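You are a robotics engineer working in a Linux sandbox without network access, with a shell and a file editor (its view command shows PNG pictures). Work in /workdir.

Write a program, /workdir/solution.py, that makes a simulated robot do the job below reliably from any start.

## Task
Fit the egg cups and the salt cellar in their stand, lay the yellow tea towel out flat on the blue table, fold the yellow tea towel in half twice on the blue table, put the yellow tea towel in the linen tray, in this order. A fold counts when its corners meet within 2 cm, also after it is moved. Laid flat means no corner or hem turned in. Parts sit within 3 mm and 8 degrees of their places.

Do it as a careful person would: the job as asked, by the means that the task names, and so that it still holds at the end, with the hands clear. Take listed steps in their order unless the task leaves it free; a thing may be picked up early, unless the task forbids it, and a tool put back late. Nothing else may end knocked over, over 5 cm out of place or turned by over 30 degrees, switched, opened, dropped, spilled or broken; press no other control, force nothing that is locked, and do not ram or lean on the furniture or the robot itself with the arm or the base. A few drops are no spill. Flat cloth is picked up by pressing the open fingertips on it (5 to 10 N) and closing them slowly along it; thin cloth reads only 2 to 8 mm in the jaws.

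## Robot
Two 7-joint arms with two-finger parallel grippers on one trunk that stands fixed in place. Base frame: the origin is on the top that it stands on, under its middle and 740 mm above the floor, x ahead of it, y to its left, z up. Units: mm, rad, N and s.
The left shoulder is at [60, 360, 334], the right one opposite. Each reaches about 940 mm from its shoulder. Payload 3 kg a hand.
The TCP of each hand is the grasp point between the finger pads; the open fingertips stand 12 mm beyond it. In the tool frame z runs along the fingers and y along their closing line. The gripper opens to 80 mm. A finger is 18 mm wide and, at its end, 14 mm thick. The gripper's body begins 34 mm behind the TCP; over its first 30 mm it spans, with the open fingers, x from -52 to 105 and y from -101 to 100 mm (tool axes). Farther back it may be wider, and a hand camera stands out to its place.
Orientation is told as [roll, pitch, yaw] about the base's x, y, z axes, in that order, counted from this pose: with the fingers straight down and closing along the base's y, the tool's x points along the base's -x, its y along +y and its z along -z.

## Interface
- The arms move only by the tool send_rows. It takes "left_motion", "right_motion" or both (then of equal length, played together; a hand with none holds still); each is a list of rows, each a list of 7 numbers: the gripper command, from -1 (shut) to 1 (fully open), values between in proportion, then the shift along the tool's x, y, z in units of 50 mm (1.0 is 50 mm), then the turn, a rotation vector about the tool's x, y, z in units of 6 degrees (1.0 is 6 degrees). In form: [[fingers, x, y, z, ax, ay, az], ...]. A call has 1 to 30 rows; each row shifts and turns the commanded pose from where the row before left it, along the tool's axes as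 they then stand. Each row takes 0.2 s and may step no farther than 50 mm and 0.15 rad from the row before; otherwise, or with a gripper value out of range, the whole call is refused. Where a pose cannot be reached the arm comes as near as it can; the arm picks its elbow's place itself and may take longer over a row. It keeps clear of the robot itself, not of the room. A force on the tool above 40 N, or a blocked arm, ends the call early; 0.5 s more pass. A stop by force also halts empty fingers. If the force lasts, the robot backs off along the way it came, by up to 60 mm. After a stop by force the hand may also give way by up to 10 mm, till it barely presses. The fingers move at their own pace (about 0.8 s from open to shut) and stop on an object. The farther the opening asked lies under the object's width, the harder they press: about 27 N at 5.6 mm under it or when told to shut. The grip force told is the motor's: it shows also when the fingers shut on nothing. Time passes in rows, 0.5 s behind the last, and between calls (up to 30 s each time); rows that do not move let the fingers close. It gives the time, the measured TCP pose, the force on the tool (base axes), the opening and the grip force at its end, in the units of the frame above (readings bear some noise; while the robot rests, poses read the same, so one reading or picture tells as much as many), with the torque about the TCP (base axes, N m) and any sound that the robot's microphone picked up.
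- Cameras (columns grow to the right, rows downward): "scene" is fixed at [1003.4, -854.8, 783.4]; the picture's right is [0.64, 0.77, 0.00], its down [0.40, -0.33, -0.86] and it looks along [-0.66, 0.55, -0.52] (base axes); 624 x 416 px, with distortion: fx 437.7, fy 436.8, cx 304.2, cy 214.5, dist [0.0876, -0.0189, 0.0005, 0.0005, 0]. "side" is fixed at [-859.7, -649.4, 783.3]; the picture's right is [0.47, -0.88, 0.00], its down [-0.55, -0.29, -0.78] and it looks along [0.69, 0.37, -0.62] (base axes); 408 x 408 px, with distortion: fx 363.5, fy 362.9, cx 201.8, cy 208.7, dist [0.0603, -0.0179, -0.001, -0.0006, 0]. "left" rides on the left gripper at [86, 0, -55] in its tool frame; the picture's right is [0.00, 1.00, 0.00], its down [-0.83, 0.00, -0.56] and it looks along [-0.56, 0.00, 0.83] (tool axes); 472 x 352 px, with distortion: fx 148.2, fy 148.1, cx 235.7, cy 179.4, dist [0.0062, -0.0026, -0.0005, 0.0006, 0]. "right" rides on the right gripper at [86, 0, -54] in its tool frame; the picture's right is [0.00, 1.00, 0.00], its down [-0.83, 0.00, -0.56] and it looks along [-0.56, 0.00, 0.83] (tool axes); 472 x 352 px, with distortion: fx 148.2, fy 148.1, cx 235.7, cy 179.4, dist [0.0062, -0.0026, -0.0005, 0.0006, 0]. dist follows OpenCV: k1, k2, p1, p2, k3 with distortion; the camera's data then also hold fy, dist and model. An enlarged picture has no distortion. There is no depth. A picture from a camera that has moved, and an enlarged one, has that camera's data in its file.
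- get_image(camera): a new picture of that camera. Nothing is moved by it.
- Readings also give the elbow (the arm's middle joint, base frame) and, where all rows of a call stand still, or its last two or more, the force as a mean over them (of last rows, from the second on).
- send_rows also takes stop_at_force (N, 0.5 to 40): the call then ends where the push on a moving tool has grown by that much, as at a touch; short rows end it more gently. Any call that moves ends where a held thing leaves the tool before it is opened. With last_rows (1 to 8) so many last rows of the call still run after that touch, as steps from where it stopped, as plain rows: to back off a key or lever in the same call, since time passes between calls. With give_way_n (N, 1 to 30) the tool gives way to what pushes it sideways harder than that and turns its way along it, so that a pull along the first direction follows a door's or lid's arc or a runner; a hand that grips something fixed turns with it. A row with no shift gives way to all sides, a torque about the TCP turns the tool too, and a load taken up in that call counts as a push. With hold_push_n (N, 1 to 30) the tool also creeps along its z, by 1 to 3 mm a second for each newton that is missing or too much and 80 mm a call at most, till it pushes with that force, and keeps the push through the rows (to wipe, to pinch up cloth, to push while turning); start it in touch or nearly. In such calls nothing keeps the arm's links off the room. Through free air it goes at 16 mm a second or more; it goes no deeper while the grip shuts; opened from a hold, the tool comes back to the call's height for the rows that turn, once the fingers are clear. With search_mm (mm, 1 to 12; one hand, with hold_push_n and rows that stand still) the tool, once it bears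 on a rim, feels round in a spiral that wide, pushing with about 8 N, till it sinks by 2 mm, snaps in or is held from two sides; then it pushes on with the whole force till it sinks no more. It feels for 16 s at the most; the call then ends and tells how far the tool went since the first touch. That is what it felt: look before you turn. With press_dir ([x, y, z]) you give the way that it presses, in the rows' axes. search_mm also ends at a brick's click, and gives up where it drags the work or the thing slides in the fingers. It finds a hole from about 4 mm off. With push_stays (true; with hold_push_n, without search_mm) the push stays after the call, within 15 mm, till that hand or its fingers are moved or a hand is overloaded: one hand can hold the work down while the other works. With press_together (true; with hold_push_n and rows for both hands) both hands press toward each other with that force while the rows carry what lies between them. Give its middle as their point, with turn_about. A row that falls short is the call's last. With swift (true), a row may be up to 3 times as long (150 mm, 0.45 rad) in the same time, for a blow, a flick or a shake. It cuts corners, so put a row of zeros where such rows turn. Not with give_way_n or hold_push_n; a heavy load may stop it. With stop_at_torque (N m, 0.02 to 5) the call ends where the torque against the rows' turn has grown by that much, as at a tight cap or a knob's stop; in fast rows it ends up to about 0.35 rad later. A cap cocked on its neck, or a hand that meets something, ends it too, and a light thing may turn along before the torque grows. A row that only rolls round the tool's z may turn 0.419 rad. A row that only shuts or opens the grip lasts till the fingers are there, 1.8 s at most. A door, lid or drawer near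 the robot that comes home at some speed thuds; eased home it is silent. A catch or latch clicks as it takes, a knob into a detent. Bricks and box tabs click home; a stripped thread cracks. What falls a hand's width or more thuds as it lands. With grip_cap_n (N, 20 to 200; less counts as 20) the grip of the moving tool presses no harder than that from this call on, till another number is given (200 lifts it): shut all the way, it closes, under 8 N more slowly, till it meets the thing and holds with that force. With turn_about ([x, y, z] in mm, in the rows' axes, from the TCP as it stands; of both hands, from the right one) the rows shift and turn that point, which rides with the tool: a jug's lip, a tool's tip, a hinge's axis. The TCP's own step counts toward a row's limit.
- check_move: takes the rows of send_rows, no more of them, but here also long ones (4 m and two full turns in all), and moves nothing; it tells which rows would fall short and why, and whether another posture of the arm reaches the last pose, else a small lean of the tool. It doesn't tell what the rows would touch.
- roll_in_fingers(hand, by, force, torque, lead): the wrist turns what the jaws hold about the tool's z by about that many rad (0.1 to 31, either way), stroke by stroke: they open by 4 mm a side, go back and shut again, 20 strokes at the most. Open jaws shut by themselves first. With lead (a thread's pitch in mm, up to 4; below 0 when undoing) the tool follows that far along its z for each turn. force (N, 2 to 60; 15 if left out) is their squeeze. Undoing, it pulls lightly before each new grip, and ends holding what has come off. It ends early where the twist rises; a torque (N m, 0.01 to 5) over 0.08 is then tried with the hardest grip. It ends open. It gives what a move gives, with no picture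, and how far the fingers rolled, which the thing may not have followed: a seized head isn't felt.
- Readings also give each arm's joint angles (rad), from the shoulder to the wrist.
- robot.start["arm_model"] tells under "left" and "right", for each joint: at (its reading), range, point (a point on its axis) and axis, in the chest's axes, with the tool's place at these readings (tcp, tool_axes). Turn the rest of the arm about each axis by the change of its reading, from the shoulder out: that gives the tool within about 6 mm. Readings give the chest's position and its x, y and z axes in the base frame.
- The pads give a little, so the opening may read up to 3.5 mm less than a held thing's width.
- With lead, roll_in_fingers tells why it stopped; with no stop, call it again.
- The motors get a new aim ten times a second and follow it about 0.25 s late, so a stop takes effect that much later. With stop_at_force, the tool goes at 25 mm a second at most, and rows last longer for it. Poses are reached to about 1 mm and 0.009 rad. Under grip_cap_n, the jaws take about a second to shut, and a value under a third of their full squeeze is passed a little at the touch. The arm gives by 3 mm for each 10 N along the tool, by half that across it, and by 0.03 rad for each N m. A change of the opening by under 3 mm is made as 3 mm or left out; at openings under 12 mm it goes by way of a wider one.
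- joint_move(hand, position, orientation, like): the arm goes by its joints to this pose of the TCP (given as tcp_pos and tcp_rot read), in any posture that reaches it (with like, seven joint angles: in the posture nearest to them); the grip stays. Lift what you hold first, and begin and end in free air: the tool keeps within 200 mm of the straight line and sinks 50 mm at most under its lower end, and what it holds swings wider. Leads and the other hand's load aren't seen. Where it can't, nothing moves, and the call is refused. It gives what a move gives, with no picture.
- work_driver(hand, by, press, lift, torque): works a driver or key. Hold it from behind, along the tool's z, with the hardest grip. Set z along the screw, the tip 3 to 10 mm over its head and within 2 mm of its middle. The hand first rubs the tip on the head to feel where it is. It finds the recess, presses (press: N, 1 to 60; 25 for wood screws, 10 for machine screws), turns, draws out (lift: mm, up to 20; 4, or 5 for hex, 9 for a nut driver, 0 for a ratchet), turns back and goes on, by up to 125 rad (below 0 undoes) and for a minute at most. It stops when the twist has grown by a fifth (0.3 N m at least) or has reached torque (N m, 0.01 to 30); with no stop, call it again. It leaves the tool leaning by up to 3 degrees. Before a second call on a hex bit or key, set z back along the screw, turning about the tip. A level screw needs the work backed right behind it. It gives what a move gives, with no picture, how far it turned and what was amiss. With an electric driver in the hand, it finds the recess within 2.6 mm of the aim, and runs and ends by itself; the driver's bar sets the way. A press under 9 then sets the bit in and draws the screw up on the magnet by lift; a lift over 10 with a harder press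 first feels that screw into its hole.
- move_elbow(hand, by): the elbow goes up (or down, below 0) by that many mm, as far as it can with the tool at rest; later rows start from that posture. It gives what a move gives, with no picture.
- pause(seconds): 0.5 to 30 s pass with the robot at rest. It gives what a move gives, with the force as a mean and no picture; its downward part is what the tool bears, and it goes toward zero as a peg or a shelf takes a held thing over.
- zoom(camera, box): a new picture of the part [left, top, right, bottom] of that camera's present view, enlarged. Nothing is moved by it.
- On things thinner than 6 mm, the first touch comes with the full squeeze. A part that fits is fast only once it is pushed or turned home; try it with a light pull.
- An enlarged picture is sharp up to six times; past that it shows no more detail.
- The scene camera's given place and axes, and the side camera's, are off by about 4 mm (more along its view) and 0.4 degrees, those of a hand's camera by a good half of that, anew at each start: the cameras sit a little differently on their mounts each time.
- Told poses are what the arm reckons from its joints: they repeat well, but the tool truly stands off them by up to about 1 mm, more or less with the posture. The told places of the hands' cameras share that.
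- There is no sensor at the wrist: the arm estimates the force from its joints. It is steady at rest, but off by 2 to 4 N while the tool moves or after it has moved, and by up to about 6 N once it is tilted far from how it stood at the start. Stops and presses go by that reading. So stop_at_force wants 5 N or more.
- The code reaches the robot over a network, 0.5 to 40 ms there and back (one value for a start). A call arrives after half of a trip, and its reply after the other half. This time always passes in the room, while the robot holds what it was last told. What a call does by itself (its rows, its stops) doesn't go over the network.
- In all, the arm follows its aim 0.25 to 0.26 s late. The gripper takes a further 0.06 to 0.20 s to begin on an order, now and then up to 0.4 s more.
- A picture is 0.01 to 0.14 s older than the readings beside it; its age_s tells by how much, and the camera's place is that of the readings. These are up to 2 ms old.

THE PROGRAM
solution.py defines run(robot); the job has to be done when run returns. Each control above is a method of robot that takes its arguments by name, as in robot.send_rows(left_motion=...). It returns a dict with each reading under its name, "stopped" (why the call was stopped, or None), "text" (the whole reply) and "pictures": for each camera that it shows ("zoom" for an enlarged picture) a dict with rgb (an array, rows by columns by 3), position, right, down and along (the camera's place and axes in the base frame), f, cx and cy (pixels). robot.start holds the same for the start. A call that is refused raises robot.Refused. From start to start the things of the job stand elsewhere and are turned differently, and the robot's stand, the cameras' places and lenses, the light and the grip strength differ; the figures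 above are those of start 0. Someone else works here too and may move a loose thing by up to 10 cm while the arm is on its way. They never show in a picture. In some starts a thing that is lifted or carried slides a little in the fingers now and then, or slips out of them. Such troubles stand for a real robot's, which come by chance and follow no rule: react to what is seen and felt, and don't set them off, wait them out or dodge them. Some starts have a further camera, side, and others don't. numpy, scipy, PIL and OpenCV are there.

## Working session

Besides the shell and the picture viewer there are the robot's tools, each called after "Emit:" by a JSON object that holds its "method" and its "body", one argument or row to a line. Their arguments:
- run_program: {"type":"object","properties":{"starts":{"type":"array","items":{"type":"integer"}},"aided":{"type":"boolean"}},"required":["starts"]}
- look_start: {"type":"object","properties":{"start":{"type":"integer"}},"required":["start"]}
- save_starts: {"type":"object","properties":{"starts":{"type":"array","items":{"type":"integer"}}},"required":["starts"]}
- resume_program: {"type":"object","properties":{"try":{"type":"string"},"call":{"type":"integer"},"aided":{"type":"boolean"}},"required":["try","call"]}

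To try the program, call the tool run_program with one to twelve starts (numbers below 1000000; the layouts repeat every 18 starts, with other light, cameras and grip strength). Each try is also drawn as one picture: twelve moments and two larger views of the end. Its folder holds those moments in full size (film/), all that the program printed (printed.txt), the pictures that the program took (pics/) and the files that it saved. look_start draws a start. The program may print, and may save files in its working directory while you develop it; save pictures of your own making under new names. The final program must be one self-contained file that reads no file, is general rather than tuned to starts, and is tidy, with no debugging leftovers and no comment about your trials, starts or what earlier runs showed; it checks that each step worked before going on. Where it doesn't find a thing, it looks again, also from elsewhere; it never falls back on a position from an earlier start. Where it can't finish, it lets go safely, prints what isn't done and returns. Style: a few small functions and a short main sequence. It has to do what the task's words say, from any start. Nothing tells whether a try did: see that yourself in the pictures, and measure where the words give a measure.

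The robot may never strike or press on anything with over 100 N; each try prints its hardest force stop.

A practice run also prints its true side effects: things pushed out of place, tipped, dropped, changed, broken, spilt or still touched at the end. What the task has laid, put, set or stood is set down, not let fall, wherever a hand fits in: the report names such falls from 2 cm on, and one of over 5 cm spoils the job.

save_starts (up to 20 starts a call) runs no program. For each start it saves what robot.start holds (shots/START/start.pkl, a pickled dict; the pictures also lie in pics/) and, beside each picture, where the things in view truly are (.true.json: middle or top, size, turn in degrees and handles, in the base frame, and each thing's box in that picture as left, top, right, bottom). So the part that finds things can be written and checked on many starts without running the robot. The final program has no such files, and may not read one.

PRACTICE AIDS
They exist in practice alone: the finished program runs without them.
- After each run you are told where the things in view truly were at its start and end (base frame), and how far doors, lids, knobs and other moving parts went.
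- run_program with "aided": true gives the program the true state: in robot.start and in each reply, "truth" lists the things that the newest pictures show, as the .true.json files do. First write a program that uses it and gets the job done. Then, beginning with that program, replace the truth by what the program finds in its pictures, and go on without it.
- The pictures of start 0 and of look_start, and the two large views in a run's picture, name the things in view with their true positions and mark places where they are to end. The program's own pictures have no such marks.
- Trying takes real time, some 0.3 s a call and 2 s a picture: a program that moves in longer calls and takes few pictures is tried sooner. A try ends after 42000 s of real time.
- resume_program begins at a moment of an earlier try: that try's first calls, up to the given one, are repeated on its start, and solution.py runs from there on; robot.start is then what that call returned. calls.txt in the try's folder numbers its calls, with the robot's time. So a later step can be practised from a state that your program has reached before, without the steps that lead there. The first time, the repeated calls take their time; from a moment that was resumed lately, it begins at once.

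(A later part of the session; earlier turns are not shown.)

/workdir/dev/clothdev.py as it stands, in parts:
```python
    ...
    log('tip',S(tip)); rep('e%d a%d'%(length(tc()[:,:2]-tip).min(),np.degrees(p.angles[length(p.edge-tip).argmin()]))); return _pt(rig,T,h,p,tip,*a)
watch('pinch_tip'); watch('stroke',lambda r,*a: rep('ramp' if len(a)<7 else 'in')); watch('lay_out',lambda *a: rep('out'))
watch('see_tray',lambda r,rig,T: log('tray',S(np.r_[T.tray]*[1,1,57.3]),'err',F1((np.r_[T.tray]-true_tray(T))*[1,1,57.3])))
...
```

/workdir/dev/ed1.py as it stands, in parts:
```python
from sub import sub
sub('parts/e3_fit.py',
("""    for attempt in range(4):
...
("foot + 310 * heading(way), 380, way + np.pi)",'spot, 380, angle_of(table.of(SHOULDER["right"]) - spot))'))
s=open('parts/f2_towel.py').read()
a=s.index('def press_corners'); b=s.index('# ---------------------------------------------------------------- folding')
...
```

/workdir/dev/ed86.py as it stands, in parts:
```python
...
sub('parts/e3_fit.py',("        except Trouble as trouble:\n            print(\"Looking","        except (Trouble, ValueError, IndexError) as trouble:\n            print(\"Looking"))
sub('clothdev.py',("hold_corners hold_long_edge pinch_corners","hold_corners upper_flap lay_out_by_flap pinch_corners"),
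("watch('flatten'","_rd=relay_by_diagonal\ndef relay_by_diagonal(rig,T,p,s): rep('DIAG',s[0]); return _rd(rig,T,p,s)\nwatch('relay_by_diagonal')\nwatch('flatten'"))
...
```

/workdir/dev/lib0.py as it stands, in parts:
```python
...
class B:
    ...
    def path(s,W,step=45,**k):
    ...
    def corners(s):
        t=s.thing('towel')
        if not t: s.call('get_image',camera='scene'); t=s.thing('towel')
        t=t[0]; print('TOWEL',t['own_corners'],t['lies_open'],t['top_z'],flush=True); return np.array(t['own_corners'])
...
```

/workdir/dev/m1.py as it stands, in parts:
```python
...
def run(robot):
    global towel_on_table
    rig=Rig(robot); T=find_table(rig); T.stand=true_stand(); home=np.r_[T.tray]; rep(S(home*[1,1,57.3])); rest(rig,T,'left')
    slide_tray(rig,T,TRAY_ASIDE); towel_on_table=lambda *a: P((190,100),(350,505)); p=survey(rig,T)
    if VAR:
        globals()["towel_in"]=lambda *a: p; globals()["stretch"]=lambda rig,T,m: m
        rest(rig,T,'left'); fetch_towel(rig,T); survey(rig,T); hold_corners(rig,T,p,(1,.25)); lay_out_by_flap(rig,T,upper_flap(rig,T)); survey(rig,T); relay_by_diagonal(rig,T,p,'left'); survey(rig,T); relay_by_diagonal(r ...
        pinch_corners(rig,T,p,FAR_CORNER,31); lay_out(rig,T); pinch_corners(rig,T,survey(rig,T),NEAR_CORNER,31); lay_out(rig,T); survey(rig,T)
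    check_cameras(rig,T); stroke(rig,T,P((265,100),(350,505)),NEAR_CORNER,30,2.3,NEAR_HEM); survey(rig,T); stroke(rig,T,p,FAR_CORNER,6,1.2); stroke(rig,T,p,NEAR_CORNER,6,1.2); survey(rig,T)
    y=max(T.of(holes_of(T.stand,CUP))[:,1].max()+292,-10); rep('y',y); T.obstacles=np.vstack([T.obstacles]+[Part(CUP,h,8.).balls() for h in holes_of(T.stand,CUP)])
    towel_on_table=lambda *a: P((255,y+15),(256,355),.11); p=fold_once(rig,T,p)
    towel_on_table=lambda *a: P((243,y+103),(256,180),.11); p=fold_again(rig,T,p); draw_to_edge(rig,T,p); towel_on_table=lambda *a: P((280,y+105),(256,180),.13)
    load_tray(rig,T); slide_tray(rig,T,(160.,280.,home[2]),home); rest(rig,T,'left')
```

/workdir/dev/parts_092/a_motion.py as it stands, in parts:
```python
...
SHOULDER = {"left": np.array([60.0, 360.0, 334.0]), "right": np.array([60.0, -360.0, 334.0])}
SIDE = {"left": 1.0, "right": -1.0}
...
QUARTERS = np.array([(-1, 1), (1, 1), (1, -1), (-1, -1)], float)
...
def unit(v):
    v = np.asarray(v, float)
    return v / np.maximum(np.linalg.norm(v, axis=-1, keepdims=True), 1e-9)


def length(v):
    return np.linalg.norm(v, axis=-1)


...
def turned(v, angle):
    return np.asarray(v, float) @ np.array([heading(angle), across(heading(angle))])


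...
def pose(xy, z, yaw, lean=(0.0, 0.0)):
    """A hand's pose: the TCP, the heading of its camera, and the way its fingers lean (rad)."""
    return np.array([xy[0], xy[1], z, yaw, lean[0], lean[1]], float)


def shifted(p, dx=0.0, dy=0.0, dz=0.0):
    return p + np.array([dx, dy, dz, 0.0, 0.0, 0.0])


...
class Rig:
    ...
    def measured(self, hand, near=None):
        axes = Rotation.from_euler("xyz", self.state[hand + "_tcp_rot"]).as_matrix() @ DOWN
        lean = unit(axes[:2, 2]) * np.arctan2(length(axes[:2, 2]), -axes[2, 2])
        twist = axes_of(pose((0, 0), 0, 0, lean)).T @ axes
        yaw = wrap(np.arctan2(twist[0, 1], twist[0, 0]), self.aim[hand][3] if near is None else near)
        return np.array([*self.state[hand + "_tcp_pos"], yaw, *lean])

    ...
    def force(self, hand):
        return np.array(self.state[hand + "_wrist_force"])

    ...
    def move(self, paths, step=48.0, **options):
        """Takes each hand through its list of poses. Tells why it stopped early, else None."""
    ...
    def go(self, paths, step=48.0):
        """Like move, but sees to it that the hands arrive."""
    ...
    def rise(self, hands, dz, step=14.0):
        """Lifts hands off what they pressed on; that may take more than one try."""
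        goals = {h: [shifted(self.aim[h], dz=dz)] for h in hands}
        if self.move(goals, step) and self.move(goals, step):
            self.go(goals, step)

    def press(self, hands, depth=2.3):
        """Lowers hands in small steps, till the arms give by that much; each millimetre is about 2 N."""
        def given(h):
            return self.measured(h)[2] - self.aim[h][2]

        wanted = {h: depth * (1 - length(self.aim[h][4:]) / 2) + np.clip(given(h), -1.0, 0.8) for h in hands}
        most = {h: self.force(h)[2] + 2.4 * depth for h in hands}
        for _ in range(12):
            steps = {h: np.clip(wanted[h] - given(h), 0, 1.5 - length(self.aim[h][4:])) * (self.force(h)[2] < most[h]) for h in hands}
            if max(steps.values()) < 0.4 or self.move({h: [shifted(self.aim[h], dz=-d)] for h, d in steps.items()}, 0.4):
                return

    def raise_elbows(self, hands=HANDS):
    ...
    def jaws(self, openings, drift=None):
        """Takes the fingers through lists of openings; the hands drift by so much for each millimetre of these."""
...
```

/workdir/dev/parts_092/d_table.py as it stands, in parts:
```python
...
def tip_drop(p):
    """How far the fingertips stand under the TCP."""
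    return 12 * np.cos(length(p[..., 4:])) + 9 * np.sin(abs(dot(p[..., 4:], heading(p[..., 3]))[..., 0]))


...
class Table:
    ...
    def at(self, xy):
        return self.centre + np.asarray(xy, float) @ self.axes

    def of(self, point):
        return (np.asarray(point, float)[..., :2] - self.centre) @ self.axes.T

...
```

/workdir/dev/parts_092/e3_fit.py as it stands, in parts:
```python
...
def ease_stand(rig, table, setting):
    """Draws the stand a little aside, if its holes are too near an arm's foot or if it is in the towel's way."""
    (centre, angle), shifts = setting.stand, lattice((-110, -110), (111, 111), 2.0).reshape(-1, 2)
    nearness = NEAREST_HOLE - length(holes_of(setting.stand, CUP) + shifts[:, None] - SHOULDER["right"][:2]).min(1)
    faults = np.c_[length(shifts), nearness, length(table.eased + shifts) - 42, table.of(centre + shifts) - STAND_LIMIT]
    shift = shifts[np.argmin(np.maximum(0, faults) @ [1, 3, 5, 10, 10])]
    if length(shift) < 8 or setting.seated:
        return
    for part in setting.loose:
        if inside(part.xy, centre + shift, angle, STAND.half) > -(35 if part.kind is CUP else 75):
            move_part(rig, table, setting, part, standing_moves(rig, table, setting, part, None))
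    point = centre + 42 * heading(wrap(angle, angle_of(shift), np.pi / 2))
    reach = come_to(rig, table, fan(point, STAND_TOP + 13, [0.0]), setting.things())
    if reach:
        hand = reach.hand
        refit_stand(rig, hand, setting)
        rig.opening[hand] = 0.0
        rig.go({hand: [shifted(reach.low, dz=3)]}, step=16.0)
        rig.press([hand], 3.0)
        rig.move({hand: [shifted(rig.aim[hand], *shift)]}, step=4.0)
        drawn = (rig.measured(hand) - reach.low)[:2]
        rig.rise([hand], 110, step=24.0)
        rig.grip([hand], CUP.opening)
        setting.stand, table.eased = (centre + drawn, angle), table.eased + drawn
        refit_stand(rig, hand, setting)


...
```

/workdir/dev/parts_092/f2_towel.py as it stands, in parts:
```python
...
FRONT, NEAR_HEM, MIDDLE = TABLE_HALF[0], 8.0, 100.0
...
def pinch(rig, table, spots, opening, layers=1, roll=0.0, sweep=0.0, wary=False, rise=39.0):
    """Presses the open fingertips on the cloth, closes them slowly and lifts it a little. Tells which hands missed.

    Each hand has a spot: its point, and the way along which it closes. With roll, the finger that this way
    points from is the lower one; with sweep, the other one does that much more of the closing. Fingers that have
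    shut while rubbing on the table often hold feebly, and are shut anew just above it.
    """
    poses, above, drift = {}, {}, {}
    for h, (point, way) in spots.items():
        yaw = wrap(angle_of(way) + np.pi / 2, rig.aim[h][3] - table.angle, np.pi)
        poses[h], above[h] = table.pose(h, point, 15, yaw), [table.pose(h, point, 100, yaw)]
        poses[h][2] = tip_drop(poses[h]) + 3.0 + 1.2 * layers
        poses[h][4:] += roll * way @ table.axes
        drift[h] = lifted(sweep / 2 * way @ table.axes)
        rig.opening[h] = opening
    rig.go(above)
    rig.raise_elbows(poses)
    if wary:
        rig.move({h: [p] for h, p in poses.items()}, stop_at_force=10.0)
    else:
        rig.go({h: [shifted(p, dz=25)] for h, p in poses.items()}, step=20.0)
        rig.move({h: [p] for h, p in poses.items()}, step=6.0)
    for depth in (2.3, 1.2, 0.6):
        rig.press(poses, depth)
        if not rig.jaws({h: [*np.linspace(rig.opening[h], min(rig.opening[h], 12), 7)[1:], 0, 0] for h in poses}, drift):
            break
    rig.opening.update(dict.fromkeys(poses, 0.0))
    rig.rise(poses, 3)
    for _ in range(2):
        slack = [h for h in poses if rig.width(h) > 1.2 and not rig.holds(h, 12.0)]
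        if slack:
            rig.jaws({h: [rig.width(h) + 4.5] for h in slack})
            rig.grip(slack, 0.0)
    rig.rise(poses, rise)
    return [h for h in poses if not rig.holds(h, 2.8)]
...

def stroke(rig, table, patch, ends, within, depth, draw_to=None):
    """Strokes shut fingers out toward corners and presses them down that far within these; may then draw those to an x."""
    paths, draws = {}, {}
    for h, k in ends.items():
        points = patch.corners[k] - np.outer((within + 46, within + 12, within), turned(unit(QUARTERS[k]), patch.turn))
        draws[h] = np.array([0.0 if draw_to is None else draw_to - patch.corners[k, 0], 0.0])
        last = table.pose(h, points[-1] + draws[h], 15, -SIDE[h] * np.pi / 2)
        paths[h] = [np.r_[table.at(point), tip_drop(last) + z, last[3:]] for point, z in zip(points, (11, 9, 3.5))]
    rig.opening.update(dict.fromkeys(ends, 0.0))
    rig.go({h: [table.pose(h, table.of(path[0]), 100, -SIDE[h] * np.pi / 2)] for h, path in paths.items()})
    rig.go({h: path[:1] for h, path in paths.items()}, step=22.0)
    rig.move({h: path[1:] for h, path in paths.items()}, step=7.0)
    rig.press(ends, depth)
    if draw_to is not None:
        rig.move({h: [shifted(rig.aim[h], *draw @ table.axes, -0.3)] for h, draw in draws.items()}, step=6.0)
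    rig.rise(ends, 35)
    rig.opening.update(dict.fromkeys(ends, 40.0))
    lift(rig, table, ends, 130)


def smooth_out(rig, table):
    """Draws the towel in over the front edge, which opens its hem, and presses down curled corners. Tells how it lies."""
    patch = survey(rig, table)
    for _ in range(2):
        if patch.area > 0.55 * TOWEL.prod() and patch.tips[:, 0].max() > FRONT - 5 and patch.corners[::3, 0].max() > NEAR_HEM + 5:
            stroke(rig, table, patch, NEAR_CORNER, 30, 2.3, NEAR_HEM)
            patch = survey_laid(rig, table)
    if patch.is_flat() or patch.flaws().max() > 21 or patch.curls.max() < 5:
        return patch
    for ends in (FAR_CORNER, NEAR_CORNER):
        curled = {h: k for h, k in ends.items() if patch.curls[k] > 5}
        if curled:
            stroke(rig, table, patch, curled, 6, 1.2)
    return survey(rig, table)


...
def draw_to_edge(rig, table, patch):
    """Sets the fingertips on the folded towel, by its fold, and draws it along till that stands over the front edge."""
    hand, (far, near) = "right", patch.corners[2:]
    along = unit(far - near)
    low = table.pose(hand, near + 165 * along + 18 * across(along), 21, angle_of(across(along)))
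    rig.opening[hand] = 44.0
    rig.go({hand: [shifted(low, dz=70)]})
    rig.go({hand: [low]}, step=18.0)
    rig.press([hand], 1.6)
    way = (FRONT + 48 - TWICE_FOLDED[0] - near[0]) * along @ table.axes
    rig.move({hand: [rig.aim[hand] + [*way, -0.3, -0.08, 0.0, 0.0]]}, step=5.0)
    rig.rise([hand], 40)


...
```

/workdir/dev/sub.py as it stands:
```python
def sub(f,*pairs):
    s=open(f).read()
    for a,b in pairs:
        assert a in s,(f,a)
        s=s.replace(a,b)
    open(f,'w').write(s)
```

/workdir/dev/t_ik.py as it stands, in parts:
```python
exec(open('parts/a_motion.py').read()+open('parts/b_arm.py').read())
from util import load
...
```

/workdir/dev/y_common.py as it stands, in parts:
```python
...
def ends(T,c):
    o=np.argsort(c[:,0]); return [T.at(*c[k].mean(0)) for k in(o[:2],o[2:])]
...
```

```bash
cd /workdir/dev; python3 - <<'EOF'
from sub import sub
sub('parts/a_motion.py',
('''    def press(self, hands, depth=2.3):
        """Lowers hands in small steps, till the arms give by that much; each millimetre is about 2 N."""
        def given(h):
            return self.measured(h)[2] - self.aim[h][2]

        wanted = {h: depth * (1 - length(self.aim[h][4:]) / 2) + np.clip(given(h), -1.0, 0.8) for h in hands}
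        most = {h: self.force(h)[2] + 2.4 * depth for h in hands}
        for _ in range(12):
            steps = {h: np.clip(wanted[h] - given(h), 0, 1.5 - length(self.aim[h][4:])) * (self.force(h)[2] < most[h]) for h in hands}
            if max(steps.values()) < 0.4 or self.move({h: [shifted(self.aim[h], dz=-d)] for h, d in steps.items()}, 0.4):
                return
''','''    def given(self, hand):
        return self.measured(hand)[2] - self.aim[hand][2]

    def come_down(self, poses):
        """Brings hands to poses in free air, and reckons their heights from where they then truly stand."""
        self.go({h: [p] for h, p in poses.items()}, step=20.0)
        self.aim.update({h: shifted(self.aim[h], dz=self.given(h)) for h in poses})

    def press(self, depths):
        """Lowers hands in small steps, till the arms give by that much; each millimetre is about 2 N."""
        wanted = {h: depth * (1 - length(self.aim[h][4:]) / 2) + np.clip(self.given(h), -1.0, 0.8) for h, depth in depths.items()}
        most = {h: self.force(h)[2] + 1 + 2 * depth for h, depth in depths.items()}
        for _ in range(12):
            steps = {h: np.clip(wanted[h] - self.given(h), 0, 1.5 - length(self.aim[h][4:])) * (self.force(h)[2] < most[h]) for h in depths}
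            if max(steps.values()) < 0.4:
                break
            if why := self.move({h: [shifted(self.aim[h], dz=-d)] for h, d in steps.items()}, 0.4):
                return why
        return None
'''))
sub('parts/e3_fit.py',('rig.press([hand], 3.0)','rig.press({hand: 3.0})'))
sub('parts/f2_towel.py',
('''    shut while rubbing on the table often hold feebly, and are shut anew just above it.
    """
    poses, above, drift = {}, {}, {}
''','''    shut while rubbing on the table often hold feebly, and are shut anew just above it. Near its own foot an arm
    is stiff and chatters on cloth, so it presses less there.
    """
    poses, above, drift, depths = {}, {}, {}, {}
'''),
('''        rig.opening[h] = opening
    rig.go(above)''','''        depths[h] = np.interp(length(point - table.of(SHOULDER[h])), (250, 410, 440), (1.1, 1.7, 2.3))
        rig.opening[h] = opening
    rig.go(above)'''),
('''        rig.go({h: [shifted(p, dz=25)] for h, p in poses.items()}, step=20.0)
''','''        rig.come_down({h: shifted(p, dz=25) for h, p in poses.items()})
'''),
('''    for depth in (2.3, 1.2, 0.6):
        rig.press(poses, depth)
        if not rig.jaws({h: [*np.linspace(rig.opening[h], min(rig.opening[h], 12), 7)[1:], 0, 0] for h in poses}, drift):
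            break
''','''    for less in (0.0, 0.6, 1.2):
        widths = {h: [*np.linspace(rig.opening[h], min(rig.opening[h], 12), 7)[1:], 0, 0] for h in poses}
        stopped = rig.press({h: depth - less for h, depth in depths.items()}) or rig.jaws(widths, drift)
        if not stopped or max(map(rig.width, poses)) < 12:
            break
'''),
('rig.press([hand], 1.6)','rig.press({hand: 1.6})'),
('''def stroke(rig, table, patch, ends, within, depth, draw_to=None):
    """Strokes shut fingers out toward corners and presses them down that far within these; may then draw those to an x."""
    paths, draws = {}, {}
    for h, k in ends.items():
        points = patch.corners[k] - np.outer((within + 46, within + 12, within), turned(unit(QUARTERS[k]), patch.turn))
        draws[h] = np.array([0.0 if draw_to is None else draw_to - patch.corners[k, 0], 0.0])
        last = table.pose(h, points[-1] + draws[h], 15, -SIDE[h] * np.pi / 2)
        paths[h] = [np.r_[table.at(point), tip_drop(last) + z, last[3:]] for point, z in zip(points, (11, 9, 3.5))]
    rig.opening.update(dict.fromkeys(ends, 0.0))
    rig.go({h: [table.pose(h, table.of(path[0]), 100, -SIDE[h] * np.pi / 2)] for h, path in paths.items()})
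    rig.go({h: path[:1] for h, path in paths.items()}, step=22.0)
    rig.move({h: path[1:] for h, path in paths.items()}, step=7.0)
    rig.press(ends, depth)
    if draw_to is not None:
        rig.move({h: [shifted(rig.aim[h], *draw @ table.axes, -0.3)] for h, draw in draws.items()}, step=6.0)
    rig.rise(ends, 35)
''','''def stroke(rig, table, patch, ends, within, draw_to=None):
    """Strokes shut fingers out to that far within corners. There they press down or, without a halt, draw those to an x."""
    paths = {}
    for h, k in ends.items():
        points = patch.corners[k] - np.outer((within + 46, within + 12, within), turned(unit(QUARTERS[k]), patch.turn))
        if draw_to is not None:
            way = max(patch.corners[k, 0] - draw_to, 12.0)
            points = np.vstack([points, points[-1] - np.outer((12, way, way + 12), (1, 0))]) + (4, 0)
        last = table.pose(h, points[-1], 15, -SIDE[h] * np.pi / 2)
        paths[h] = [np.r_[table.at(point), tip_drop(last) + z, last[3:]] for point, z in zip(points, (11, 9, 3.5, -0.8, -0.8, 7))]
    rig.opening.update(dict.fromkeys(ends, 0.0))
    rig.go({h: [table.pose(h, table.of(path[0]), 100, -SIDE[h] * np.pi / 2)] for h, path in paths.items()})
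    rig.come_down({h: path[0] for h, path in paths.items()})
    if not rig.move({h: path[1:] for h, path in paths.items()}, step=7.5) and draw_to is None:
        rig.press(dict.fromkeys(ends, 1.1))
    rig.rise(ends, 35)
'''),
('NEAR_CORNER, 30, 2.3, NEAR_HEM','NEAR_CORNER, 30, NEAR_HEM'),('curled, 6, 1.2)','curled, 6)'))
sub('clothdev.py',("len(a)<7","len(a)<6"))
sub('m1.py',("30,2.3,NEAR_HEM","30,NEAR_HEM"),("FAR_CORNER,6,1.2","FAR_CORNER,6"),("NEAR_CORNER,6,1.2","NEAR_CORNER,6"))
EOF
for s in 204 205 212 218 220 226 227 231; do echo == $s; grep -E '^(F2|DR|LD|FOLD1|intray|P#|CHECK|CAP|ptak|grips)' ../runs/088_start$s/rep.txt | cut -c1-110 | tr '\n' ';'; echo; done
```

```text
== 204
FOLD1 [3,3];ptak l2.0/29;grips 2.0 2.8;F2 G23 x[0,2,6,-16] y[0,-2,-5,-3] z[7,9,9,14];DR G13 x[0,2,6,2] y[0,-1,-3,-10] z[7,8,9,15] [[128,164],[161,-11]];ptak l10.8/40;grips 10.8 5.2;LD G10 x[0,5,1,3] y[0,4,-1,6] z[11,13,14,19];intray [176,256,177,260] m2 curl[2,3,6,2] [-143,-77] [120,108];CHECK G10 x[0,5,1,3] y[0,4,-1,6] z[11,13,14,19];intray [174,256,177,260] m3 curl[5,4,19,7] [-143,-86] [142,100];CHECK G10 x[0,5,-2,7] y[0,-3,0,0] z[12,13,14,19];
== 205
FOLD1 [7,10];ptak l2.5/21;grips 2.5 2.8;F2 G23 x[0,0,1,-8] y[0,-7,-8,-12] z[1,5,7,19];DR G22 x[0,1,1,-6] y[0,-5,-6,-11] z[1,5,7,19] [[133,215],[160,39]];ptak l4.0/22;grips 4.0 6.8;LD G33 x[0,2,3,-4] y[0,5,21,25] z[6,9,10,26];intray [181,256,185,263] m4 curl[1,6,13,4] [-146,-92] [122,106];CHECK G33 x[0,2,3,-4] y[0,5,21,25] z[6,9,10,26];intray [182,257,176,264] m5 curl[9,6,30,21] [-137,-106] [148,100];CHECK G32 x[0,6,22,24] y[0,-1,3,10] z[6,8,10,25];
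== 212
P#134 Looking again, because the arm cannot bring the salt cellar to its place;FOLD1 [10,20];ptak l1.8/29;grips 1.8 2.9;F2 G22 x[0,5,1,-6] y[0,-9,-6,-14] z[1,9,9,17];DR G22 x[0,2,6,-4] y[0,-5,-8,-15] z[1,8,9,17] [[133,168],[160,-9]];ptak l4.0/29;grips 4.0 6.5;LD G30 x[0,1,0,-5] y[0,16,4,25] z[6,12,16,22];intray [181,259,187,265] m6 curl[1,4,12,5] [-143,-102] [127,96];CHECK G30 x[0,1,0,-5] y[0,16,4,25] z[6,12,16,22];intray [178,260,180,267] m6 curl[2,4,12,13] [-136,-107] [138,96];CHECK G30 x[0,16,4,25] y[0,-3,0,3] z[6,11,16,22];
== 218
P#64 Looking again, because the fingers met something on their way to an egg cup;FOLD1 [2,15];ptak l1.7/28;grips 1.7 2.6;F2 G18 x[0,1,5,0] y[0,2,-10,-12] z[1,2,6,13];DR G19 x[0,0,5,7] y[0,2,-8,-12] z[1,2,5,12] [[129,163],[158,-11]];ptak l4.0/9;grips 4.0 6.6;LD G13 x[0,1,2,-1] y[0,-1,9,10] z[6,8,9,14];intray [179,258,181,261] m3 curl[1,6,6,2] [-131,-90] [140,97];CHECK G13 x[0,1,2,-1] y[0,-1,9,10] z[6,8,9,14];intray [179,257,178,260] m2 curl[2,6,5,1] [-119,-100] [148,88];CHECK G13 x[0,-2,8,9] y[0,-1,-2,1] z[6,8,9,14];
== 220
FOLD1 [3,8];ptak l1.8/27;grips 1.8 3.2;F2 G12 x[0,2,5,-2] y[0,1,-9,-8] z[1,3,4,9];DR G16 x[0,2,6,8] y[0,0,-7,-12] z[1,3,4,8] [[126,168],[158,-10]];ptak l3.4/28;grips 3.4 6.4;LD G10 x[0,2,2,-2] y[0,-2,4,4] z[6,8,10,15];intray [177,254,172,257] m3 curl[2,15,2,7] [-136,-84] [132,97];CHECK G10 x[0,2,2,-2] y[0,-2,4,4] z[6,8,10,15];intray [178,253,170,255] m4 curl[7,13,2,1] [-119,-100] [148,92];CHECK G10 x[0,-2,4,5] y[0,-1,-3,2] z[6,8,10,15];
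== 226
FOLD1 [5,6];ptak l2.0/44;grips 2.0 2.6;F2 G16 x[0,5,7,13] y[0,4,-6,-7] z[1,2,7,8];DR G15 x[0,4,13,11] y[0,5,-3,-6] z[1,2,7,9] [[125,164],[159,-8]];ptak l3.8/12;grips 3.8 4.6;LD G9 x[0,4,3,-4] y[0,-3,3,-1] z[7,9,10,12];intray [179,256,178,258] m1 curl[4,2,2,2] [-138,-84] [124,100];CHECK G9 x[0,4,3,-4] y[0,-3,3,-1] z[7,9,10,12];intray [180,257,179,264] m5 curl[5,2,1,1] [-134,-98] [139,90];CHECK G10 x[0,-2,3,0] y[0,-4,-3,6] z[8,10,11,12];
== 227
P#10 Looking again, because the part is not in the fingers;P#127 Looking again, because the part is not in the fingers;FOLD1 [7,13];ptak l3.0/4;grips 3.0 2.6;F2 G17 x[0,1,8,1] y[0,8,-3,-3] z[1,3,4,16];DR G18 x[0,0,8,6] y[0,8,-2,-4] z[1,3,3,15] [[122,152],[163,-18]];ptak l3.3/23;grips 3.3 6.7;LD G19 x[0,6,8,6] y[0,-2,10,10] z[6,8,10,21];intray [178,255,177,259] m2 curl[2,3,7,3] [-130,-77] [134,104];CHECK G19 x[0,6,8,6] y[0,-2,10,10] z[6,8,10,21];intray [177,254,176,259] m2 curl[8,3,6,2] [-130,-92] [136,98];CHECK G19 x[0,-1,11,11] y[0,-6,-6,-2] z[6,8,11,21];
== 231
FOLD1 [2,7];ptak l2.0/31;grips 2.0 2.7;F2 G20 x[0,2,5,11] y[0,2,-11,-13] z[1,2,10,12];DR G21 x[0,1,11,13] y[0,3,-10,-11] z[1,2,12,12] [[131,175],[162,0]];ptak l11.7/30;grips 11.7 5.5;LD G9 x[0,2,-1,-6] y[0,-2,1,-1] z[6,8,10,11];intray [179,258,176,259] m2 curl[3,1,3,3] [-138,-98] [127,88];CHECK G9 x[0,2,-1,-6] y[0,-2,1,-1] z[6,8,10,11];intray [178,259,175,264] m5 curl[3,0,5,3] [-136,-95] [145,84];CHECK G8 x[0,-1,1,-2] y[0,-3,2,5] z[6,8,10,11];
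```

```bash
cd /workdir/runs; for d in 07[5-9]_* 08[0-7]_*; do if grep -q '^LD' $d/rep.txt 2>/dev/null; then echo -n "$d " | sed 's/_start/:/'; grep -E '^(DR|LD|FOLD1|grips)' $d/rep.txt | sed -E 's/ \[\[.*//; s/FOLD1 //; s/grips /g/' | tail -5| cut -c1-70 | tr '\n' ';'; echo; fi; done; cd ../dev; diff <(sed -n '/^def take_right_edge/,/^def twice_folded/p' parts_087/f2_towel.py) <(sed -n '/^def take_right_edge/,/^def twice_folded/p' parts/f2_towel.py); ls -d parts_*
```

```text
075:115 g2.0 6.6 G24 x[404,395,402,405] y[201,194,199,203] z[2,-19,-13,-9];LD G34 x[83,79,80,92] y[-39,-20,-54,-39] z[14,6,11,7];
076:115 g1.7 3.3 G347 x[392,399,404,394] y[-141,200,195,-142] z[35,-17,-9,39];g12.2 6.9 G25 x[406,386,400,401] y[193,191,192,198] z[-19,-33,-26,-27];LD G15 x[88,81,88,95] y[-33,-37,-34,-30] z[13,6,9,9];
077:180 [6,9];[3,12];g1.4 3.4;g3.6 6.4;LD G14 x[0,4,-2,8] y[0,2,1,11] z[6,9,11,11];
077:182 LD G18 x[0,4,5,12] y[0,1,14,11] z[6,8,13,13];[7,15];g2.3 2.6;g3.8 4.3;LD G69 x[0,61,24,-4] y[0,23,0,-1] z[6,9,11,12];
077:184 [7,22];g1.6 3.1;g2.1 4.4;LD G52 x[0,-41,-28,-39] y[0,-32,-14,-31] z[6,6,10,15];
077:185 g2.2 3.2;[10,15];g2.4 3.0;g3.5 5.4;LD G16 x[0,6,9,7] y[0,1,8,10] z[6,6,9,16];
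077:186 [4,13];g6.6 2.7;g3.5 5.5;LD G50 x[0,46,39,2] y[0,20,15,2] z[6,7,11,13];
077:187 g1.8 3.2;g4.0 6.5;LD G13 x[0,6,6,8] y[0,-6,-4,-2] z[6,8,9,16];[5,10];g2.0 3.2;
077:188 [5,5];g2.1 3.1;g4.9 7.3;LD G14 x[0,4,7,4] y[0,3,6,11] z[6,10,11,13];
077:191 [9,13];g1.9 2.7;g3.8 4.6;LD G42 x[0,38,31,0] y[0,17,23,2] z[6,6,8,8];
078:115 [7,8];g2.0 3.0 G352 x[388,358,355,387] y[-105,244,240,-103] z[29,1,7,30];g3.3 6.3 G18 x[378,366,363,374] y[252,260,255,256] z[12,1,3,1];LD G9 x[96,98,98,104] y[-37,-42,-41,-35] z[10,6,8,8];
079:193 [10,17];g2.5 3.1;DR G14 x[0,-3,1,-3] y[0,-10,-13,-13] z[1,1,2,6];g4.7 5.0;LD G28 x[0,-21,-3,-20] y[0,-14,7,-13] z[6,6,8,10];
079:196 [6,8];g2.6 3.0;DR G11 x[0,-4,-8,-2] y[0,-9,-7,-5] z[-7,-6,-5,3];g3.7 7.0;LD G11 x[0,8,11,7] y[0,1,-1,2] z[6,6,8,10];
079:197 [5,8];g2.5 3.4;DR G14 x[0,-1,5,-4] y[0,4,2,2] z[1,2,4,14];g5.8 6.1;LD G13 x[0,8,11,9] y[0,1,3,6] z[8,9,9,16];
079:198 [10,18];g1.9 3.3;DR G11 x[0,2,-1,-4] y[0,-2,5,2] z[0,4,6,10];g3.7 5.3;LD G19 x[0,11,6,5] y[0,10,4,15] z[6,13,13,17];
079:200 [9,20];g1.9 3.2;DR G20 x[0,1,3,3] y[0,-1,5,-1] z[-7,-6,-5,13];g4.2 6.7;LD G20 x[0,7,11,2] y[0,6,11,14] z[6,9,12,20];
079:208 [4,8];g2.1 2.7;DR G20 x[0,-3,4,16] y[0,4,4,-2] z[1,2,3,4];g3.0 4.5;LD G41 x[0,1,24,29] y[0,3,10,12] z[8,9,30,35];
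080:200 DR G20 len [-2,-1,1,1] wid [-1,-2,4,-2] z [-7,-6,-5,13] at [393,201];g11.5 6.1;LD G19 len [4,-3,0,-2] wid [-9,6,8,-4] z [6,10,13,20] at [82,-22];
082:200 DR G20 len [-2,-1,1,1] wid [-1,-2,4,-2] z [-7,-6,-5,13] at [393,201];g4.5 6.7;LD G16 len [4,-1,2,-5] wid [-3,2,5,-4] z [6,9,11,19] at [84,-24];
083:200 DR G20 len [-2,-1,1,1] wid [-1,-2,4,-2] z [-7,-6,-5,13] at [393,201];g3.8 6.1;LD G17 len [4,2,2,-7] wid [-5,3,5,-2] z [6,9,12,19] at [76,-29];
084:200 DR G20 len [-2,-1,1,1] wid [-1,-2,4,-2] z [-7,-6,-5,13] at [393,201];g11.5 7.4;LD G18 len [0,0,1,0] wid [-8,-2,9,1] z [6,8,11,19] at [85,-21];
085:200 DR G20 len [-2,-1,1,1] wid [-1,-2,4,-2] z [-7,-6,-5,13] at [393,201];g8.6 6.7;LD G13 len [2,-2,1,-1] wid [-4,2,6,-4] z [6,9,11,19] at [79,-30];
087:202 [9,11];g2.1 2.9;DR G23 x[0,0,12,-5] y[0,7,3,11] z[1,3,3,16];g4.3 5.0;LD G42 x[0,42,6,34] y[0,-2,-2,0] z[6,6,8,12];
087:204 [6,12];g1.8 2.8;DR G18 x[0,7,4,15] y[0,0,0,-10] z[1,3,3,5];g3.0 4.2;LD G43 x[0,38,33,3] y[0,20,21,-1] z[6,6,8,10];
087:206 [13,20];g1.7 3.0;DR G15 x[0,8,3,1] y[0,-2,-4,-11] z[-1,0,0,9];g4.0 6.3;LD G13 x[0,4,5,-6] y[0,3,2,7] z[6,7,8,14];
087:207 [5,14];g2.4 2.9;DR G36 x[0,4,1,-17] y[0,0,29,28] z[-8,-6,-3,3];g3.1 6.8;LD G50 x[0,45,42,5] y[0,18,27,-1] z[6,6,8,11];
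087:209 [6,20];g1.8 3.0;DR G10 x[0,3,3,-4] y[0,-4,2,-4] z[0,0,1,5];g4.0 6.2;LD G13 x[0,4,7,1] y[0,3,7,12] z[6,7,9,11];
087:210 [13,18];g1.8 2.8;DR G19 x[0,3,3,-8] y[0,1,1,1] z[1,6,8,18];g4.8 6.8;LD G25 x[0,11,7,8] y[0,12,3,16] z[6,13,13,23];
087:212 g2.2 2.9;DR G24 x[0,1,-12,4] y[0,8,11,3] z[1,3,9,24];g3.2 4.3;LD G44 x[0,44,11,35] y[0,3,1,8] z[6,6,7,10];[7,13];
087:213 [9,11];g2.6 3.3;DR G12 x[0,-1,10,8] y[0,6,0,2] z[1,3,4,5];g4.4 5.2;LD G11 x[0,7,6,2] y[0,0,1,2] z[6,11,12,17];
087:221 [9,11];g2.2 3.2;DR G13 x[0,0,7,9] y[0,4,4,-4] z[1,2,2,7];g3.5 4.6;LD G12 x[0,6,7,-4] y[0,1,4,2] z[6,8,9,15];
23c23
<     ends = {"left": lifted(near_left + turned(grips["left"] * [1, -1] + (0, 23), turn), 22.0),
---
>     ends = {"left": lifted(near_left + turned(grips["left"] * [1, -1] + (0, 8), turn), 22.0),
26c26,27
<     arch = 150 * (1 - abs(2 * shares - 1) ** 1.4) ** (1 / 1.4)
---
>     fullness = np.where(shares < 0.5, 1.4, 1.15)
>     arch = 150 * (1 - abs(2 * shares - 1) ** fullness) ** (1 / fullness)
parts_029
parts_046
parts_051
parts_057
parts_065
parts_069
parts_070
parts_077
parts_085
parts_087
parts_092
parts_old1
```

```bash
cd /workdir/dev; cat t73.py; cat parts/f1_tray.py; sed -n 1,75p parts/c_vision.py
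```

```text
# t73.py RUN starts: after F2, before load (top view), and in tray
from ld import *
import re,glob
ims=[]
for s in sys.argv[2:]:
    R='/workdir/runs/%s_start%s/'%(sys.argv[1],s); L=open(R+'log.txt').read(); i=L.index('REP DR')
    names=re.findall(r'(s\d+_twice_folded_[lr])',L[:i]); j=L.index('REP LD'); n2=re.findall(r'(s\d+_\w+_l)\n',L[j:])[0]
    f1=re.findall(r'(s\d+_fold_once_[lr])',L[:i])[-2:]
    for ns,lo in((f1,(90,-190)),(names[-4:-2],(90,-70)),(names[-2:],(90,-70)),([n2],(-150,-70))):
        V=[loadv(R+n+'.png') for n in ns]; tr=V[0][2]; T=tab(tr) if 'blue table' in tr else T
        C=T.of(np.array(tr['yellow tea towel'][0]['own_corners'])); res=0.8
        g=lattice(lo,np.add(lo,(340,330+110*(ns is f1))),res); P=lifted(T.at(g),6.); v=V[-1]; im=rgb_of(v[0].sample(P)[0]).copy()
        for p in C: q=((p-lo)/res).astype(int); cv2.circle(im,(int(q[1]),int(q[0])),2,(255,0,0),-1)
        if len(ns)==1: im=np.ascontiguousarray(np.rot90(im))
        cv2.putText(im,s,(10,20),0,.7,(0,0,0),2); ims.append(im)
tile(ims,4)


# ---------------------------------------------------------------- moving the tray

TRAY_ASIDE = np.array([180.0, 508.0, 0.0])
TRAY_FLOOR = 5.0


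def see_tray(rig, table):
    """Looks down on the tray, from further places if it is not where it was."""
    centre, angle = table.tray
    for spot in (centre, (150.0, 380.0), (150.0, 150.0)):
        if hover(rig, table, "left", np.maximum(spot, (120, 0)), 350, -np.pi / 2):
            view = look(rig, "left", square(table.at(spot), 260, 15))
            found = TRAY.fit([view], table.at(centre), angle + table.angle)
            if found[2] < 0.6:
                found = TRAY.find([view], lambda grid, _: length(table.of(grid) - centre) < 170)
            if found[2] > 0.4:
                table.tray = table.of(found[0]), wrap(found[1] - table.angle, angle, np.pi)
                return view
    raise Trouble("the tray is not to be seen")


def rim_poses(table, places):
    """The left hand's poses on the rim of a long side while the tray goes through places: x, y and turn."""
    options = []
    for turn, pitch, along in itertools.product((0.0, np.pi), (0.0, 0.15, -0.2, -0.4), (0.0, 40.0, 80.0)):
        points = table.at([place[:2] + turned((along, -113.0), place[2]) for place in places])
        yaws = places[:, 2] + table.angle + turn
        middles = bearing("left", points) - 0.785
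        yaws = yaws + 2 * np.pi * np.round((middles - yaws).mean() / (2 * np.pi))
        poses = np.array([pitched(point, 29.0, yaw, pitch) for point, yaw in zip(points, yaws)])
        crowding = 45 - gap(hand_balls(poses[:, :3], axes_of(poses)), np.vstack([MAST_BALLS, foot_balls("left")]))
        cost = strain("left", poses) + np.maximum(0, crowding) + 200 * np.maximum(0, abs(yaws - middles) - 2.4)
        options.append((cost.max() + 20 * abs(pitch) + along / 10, poses))
    return min(options, key=lambda option: option[0])[1]


def slide_tray(rig, table, *places):
    """Takes the tray by its rim and slides it through places, as often as it takes to get it to the last one."""
    hand = "left"
    rest(rig, table, "right")
    for _ in range(5):
        see_tray(rig, table)
        miss = np.r_[table.tray] - places[-1]
        if length(miss[:2]) < 15 and abs(miss[2]) < 0.08:
            return
        places = places if length(miss[:2]) > 60 else places[-1:]
        corners = np.array([np.r_[table.tray], *places])
        way = np.vstack([np.linspace(a, b, 4, endpoint=False) for a, b in zip(corners, corners[1:])] + [corners[-1]])
        poses = rim_poses(table, way)
        joints, costs = present_space(rig, table, hand).best_postures(shifted(poses[0], dz=100)[None, None])
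        if not np.isfinite(costs[0]) or not travel(rig, table, hand, joints[0]):
            break
        poses[:, 3] += wrap(poses[0, 3], rig.aim[hand][3]) - poses[0, 3]
        rig.opening[hand] = 32.0
        rig.go({hand: [shifted(poses[0], dz=23)]}, step=18.0)
        if not rig.move({hand: [poses[0]]}, stop_at_force=10.0):
            rig.grip([hand], 0.0)
            if rig.holds(hand):
                rig.move({hand: list(poses[1:])}, step=16.0)
                table.tray = (way[k := length(poses - rig.aim[hand]).argmin(), :2], way[k, 2])
            rig.aim[hand] = rig.measured(hand)
            rig.grip([hand], 20.0)
        rig.rise([hand], 130, step=26.0)
    raise Trouble("the tray cannot be brought to its place")


# ---------------------------------------------------------------- pictures

CAMERA_PLACE = np.array([86.0, 0.0, -55.0])
CAMERA_AXES = np.array([[0.0, 1.0, 0.0], [-0.83, 0.0, -0.56], [-0.56, 0.0, 0.83]])


class View:
    """A picture, as brightness, warmth (red over blue) and yellowness (green over the two), all logarithmic."""

    def __init__(self, picture, state, hand=None):
        self.position = np.array(picture["position"], float)
        self.axes = np.array([picture[key] for key in ("right", "down", "along")], float)
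        self.matrix = np.array([picture["f"], picture.get("fy", picture["f"]), picture["cx"], picture["cy"]])
        self.dist = np.array(picture.get("dist", np.zeros(5)), float)
        red, green, blue = np.moveaxis(np.log(picture["rgb"] + np.float32(6)), -1, 0)
        self.colour = np.dstack([(red + green + blue) / 3, red - blue, 2 * green - red - blue]).astype(np.float32)
        self.size = np.array(red.shape[::-1])
        self.nearness = self.hiding(state, hand)

    def pixels(self, points):
        local = (np.asarray(points, float) - self.position) @ self.axes.T
        flat = local[..., :2] / np.maximum(local[..., 2:], 1e-3)
        r2 = np.minimum(dot(flat, flat), 6.0)
        return flat * (1 + self.dist[0] * r2 + self.dist[1] * r2 ** 2) * self.matrix[:2] + self.matrix[2:]

    def hiding(self, state, hand):
        """For each pixel, one over the distance of the arm or the mast that it shows."""
        balls = [arm_balls(h, state[h + "_joint angles"])[:-len(HAND_BALLS) - 2 if h == hand else None] for h in HANDS]
        balls = np.vstack(balls + [MAST_BALLS] + [foot_balls(h) for h in HANDS])
        grid = np.dstack(np.meshgrid(*[np.arange(0, n, 4.0) + 1.5 for n in self.size]))
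        rays = unit(lifted((grid - self.matrix[2:]) / self.matrix[:2], 1.0) @ self.axes)
        way = balls[:, :3] - self.position
        hits = rays @ way.T > np.sqrt(np.maximum(length(way) ** 2 - balls[:, 3] ** 2, 1.0))
        nearness = (hits / np.maximum(length(way) - balls[:, 3] / 2, 1.0)).max(-1)
        if hand:
            x, y, z = np.moveaxis(rays @ Rotation.from_euler("xyz", state[hand + "_tcp_rot"]).as_matrix() @ DOWN, -1, 0)
            nearness[(-x > 1.05 * z) & (abs(y) < -0.8 * x) | (-x > 2.0 * z)] = 1.0
        return cv2.resize(nearness.astype(np.float32), tuple(self.size), interpolation=cv2.INTER_LINEAR)

    def sample(self, points):
        """The colours at a grid of points, and which of them can be seen."""
        at = np.clip(self.pixels(points), -9, 9999).astype(np.float32).reshape(len(points), -1, 2)
        colour = cv2.remap(self.colour, at, None, cv2.INTER_LINEAR, borderMode=cv2.BORDER_REPLICATE)
        nearness = cv2.remap(self.nearness, at, None, cv2.INTER_LINEAR, borderValue=1.0).reshape(points.shape[:-1])
        return colour.reshape(points.shape), nearness * length(points - self.position) < 1


def zoomed(rig, camera, pixels, size):
    """A picture that is enlarged to those pixels of a camera's view."""
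    pixels = np.clip(pixels, 0, size)
    half = np.clip(size * max(np.ptp(pixels, axis=0) / size) / 2 + size / 100, size / 12, size / 2)
    middle = np.clip((pixels.min(0) + pixels.max(0)) / 2, half, size - half)
    picture = rig.call("zoom", camera=camera, box=np.r_[middle - half, middle + half].round().tolist())["pictures"]["zoom"]
    return View(picture, rig.state, camera if camera in HANDS else None)


def look(rig, hand, points=None):
    """A picture by a hand's camera: whole, or enlarged to the given points."""
    if points is None:
        return View(rig.call("get_image", camera=hand)["pictures"][hand], rig.state, hand)
    lens, tool = rig.robot.start["pictures"][hand], rig.measured(hand)
    local = ((points - tool[:3]) @ axes_of(tool) - CAMERA_PLACE) @ CAMERA_AXES.T
    pixels = local[:, :2] / np.maximum(local[:, 2:], 1.0) * lens["f"] + [lens["cx"], lens["cy"]]
    return zoomed(rig, hand, pixels, np.array(lens["rgb"].shape[1::-1]))


def fixed_views(rig, points):
    """Pictures by the cameras that are fixed in the room, enlarged to the given points."""
    views = []
    for camera in set(rig.robot.start["pictures"]) - set(HANDS):
        lens = View(rig.robot.start["pictures"][camera], rig.state)
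        views.append(zoomed(rig, camera, lens.pixels(points), lens.size))
    return views
```

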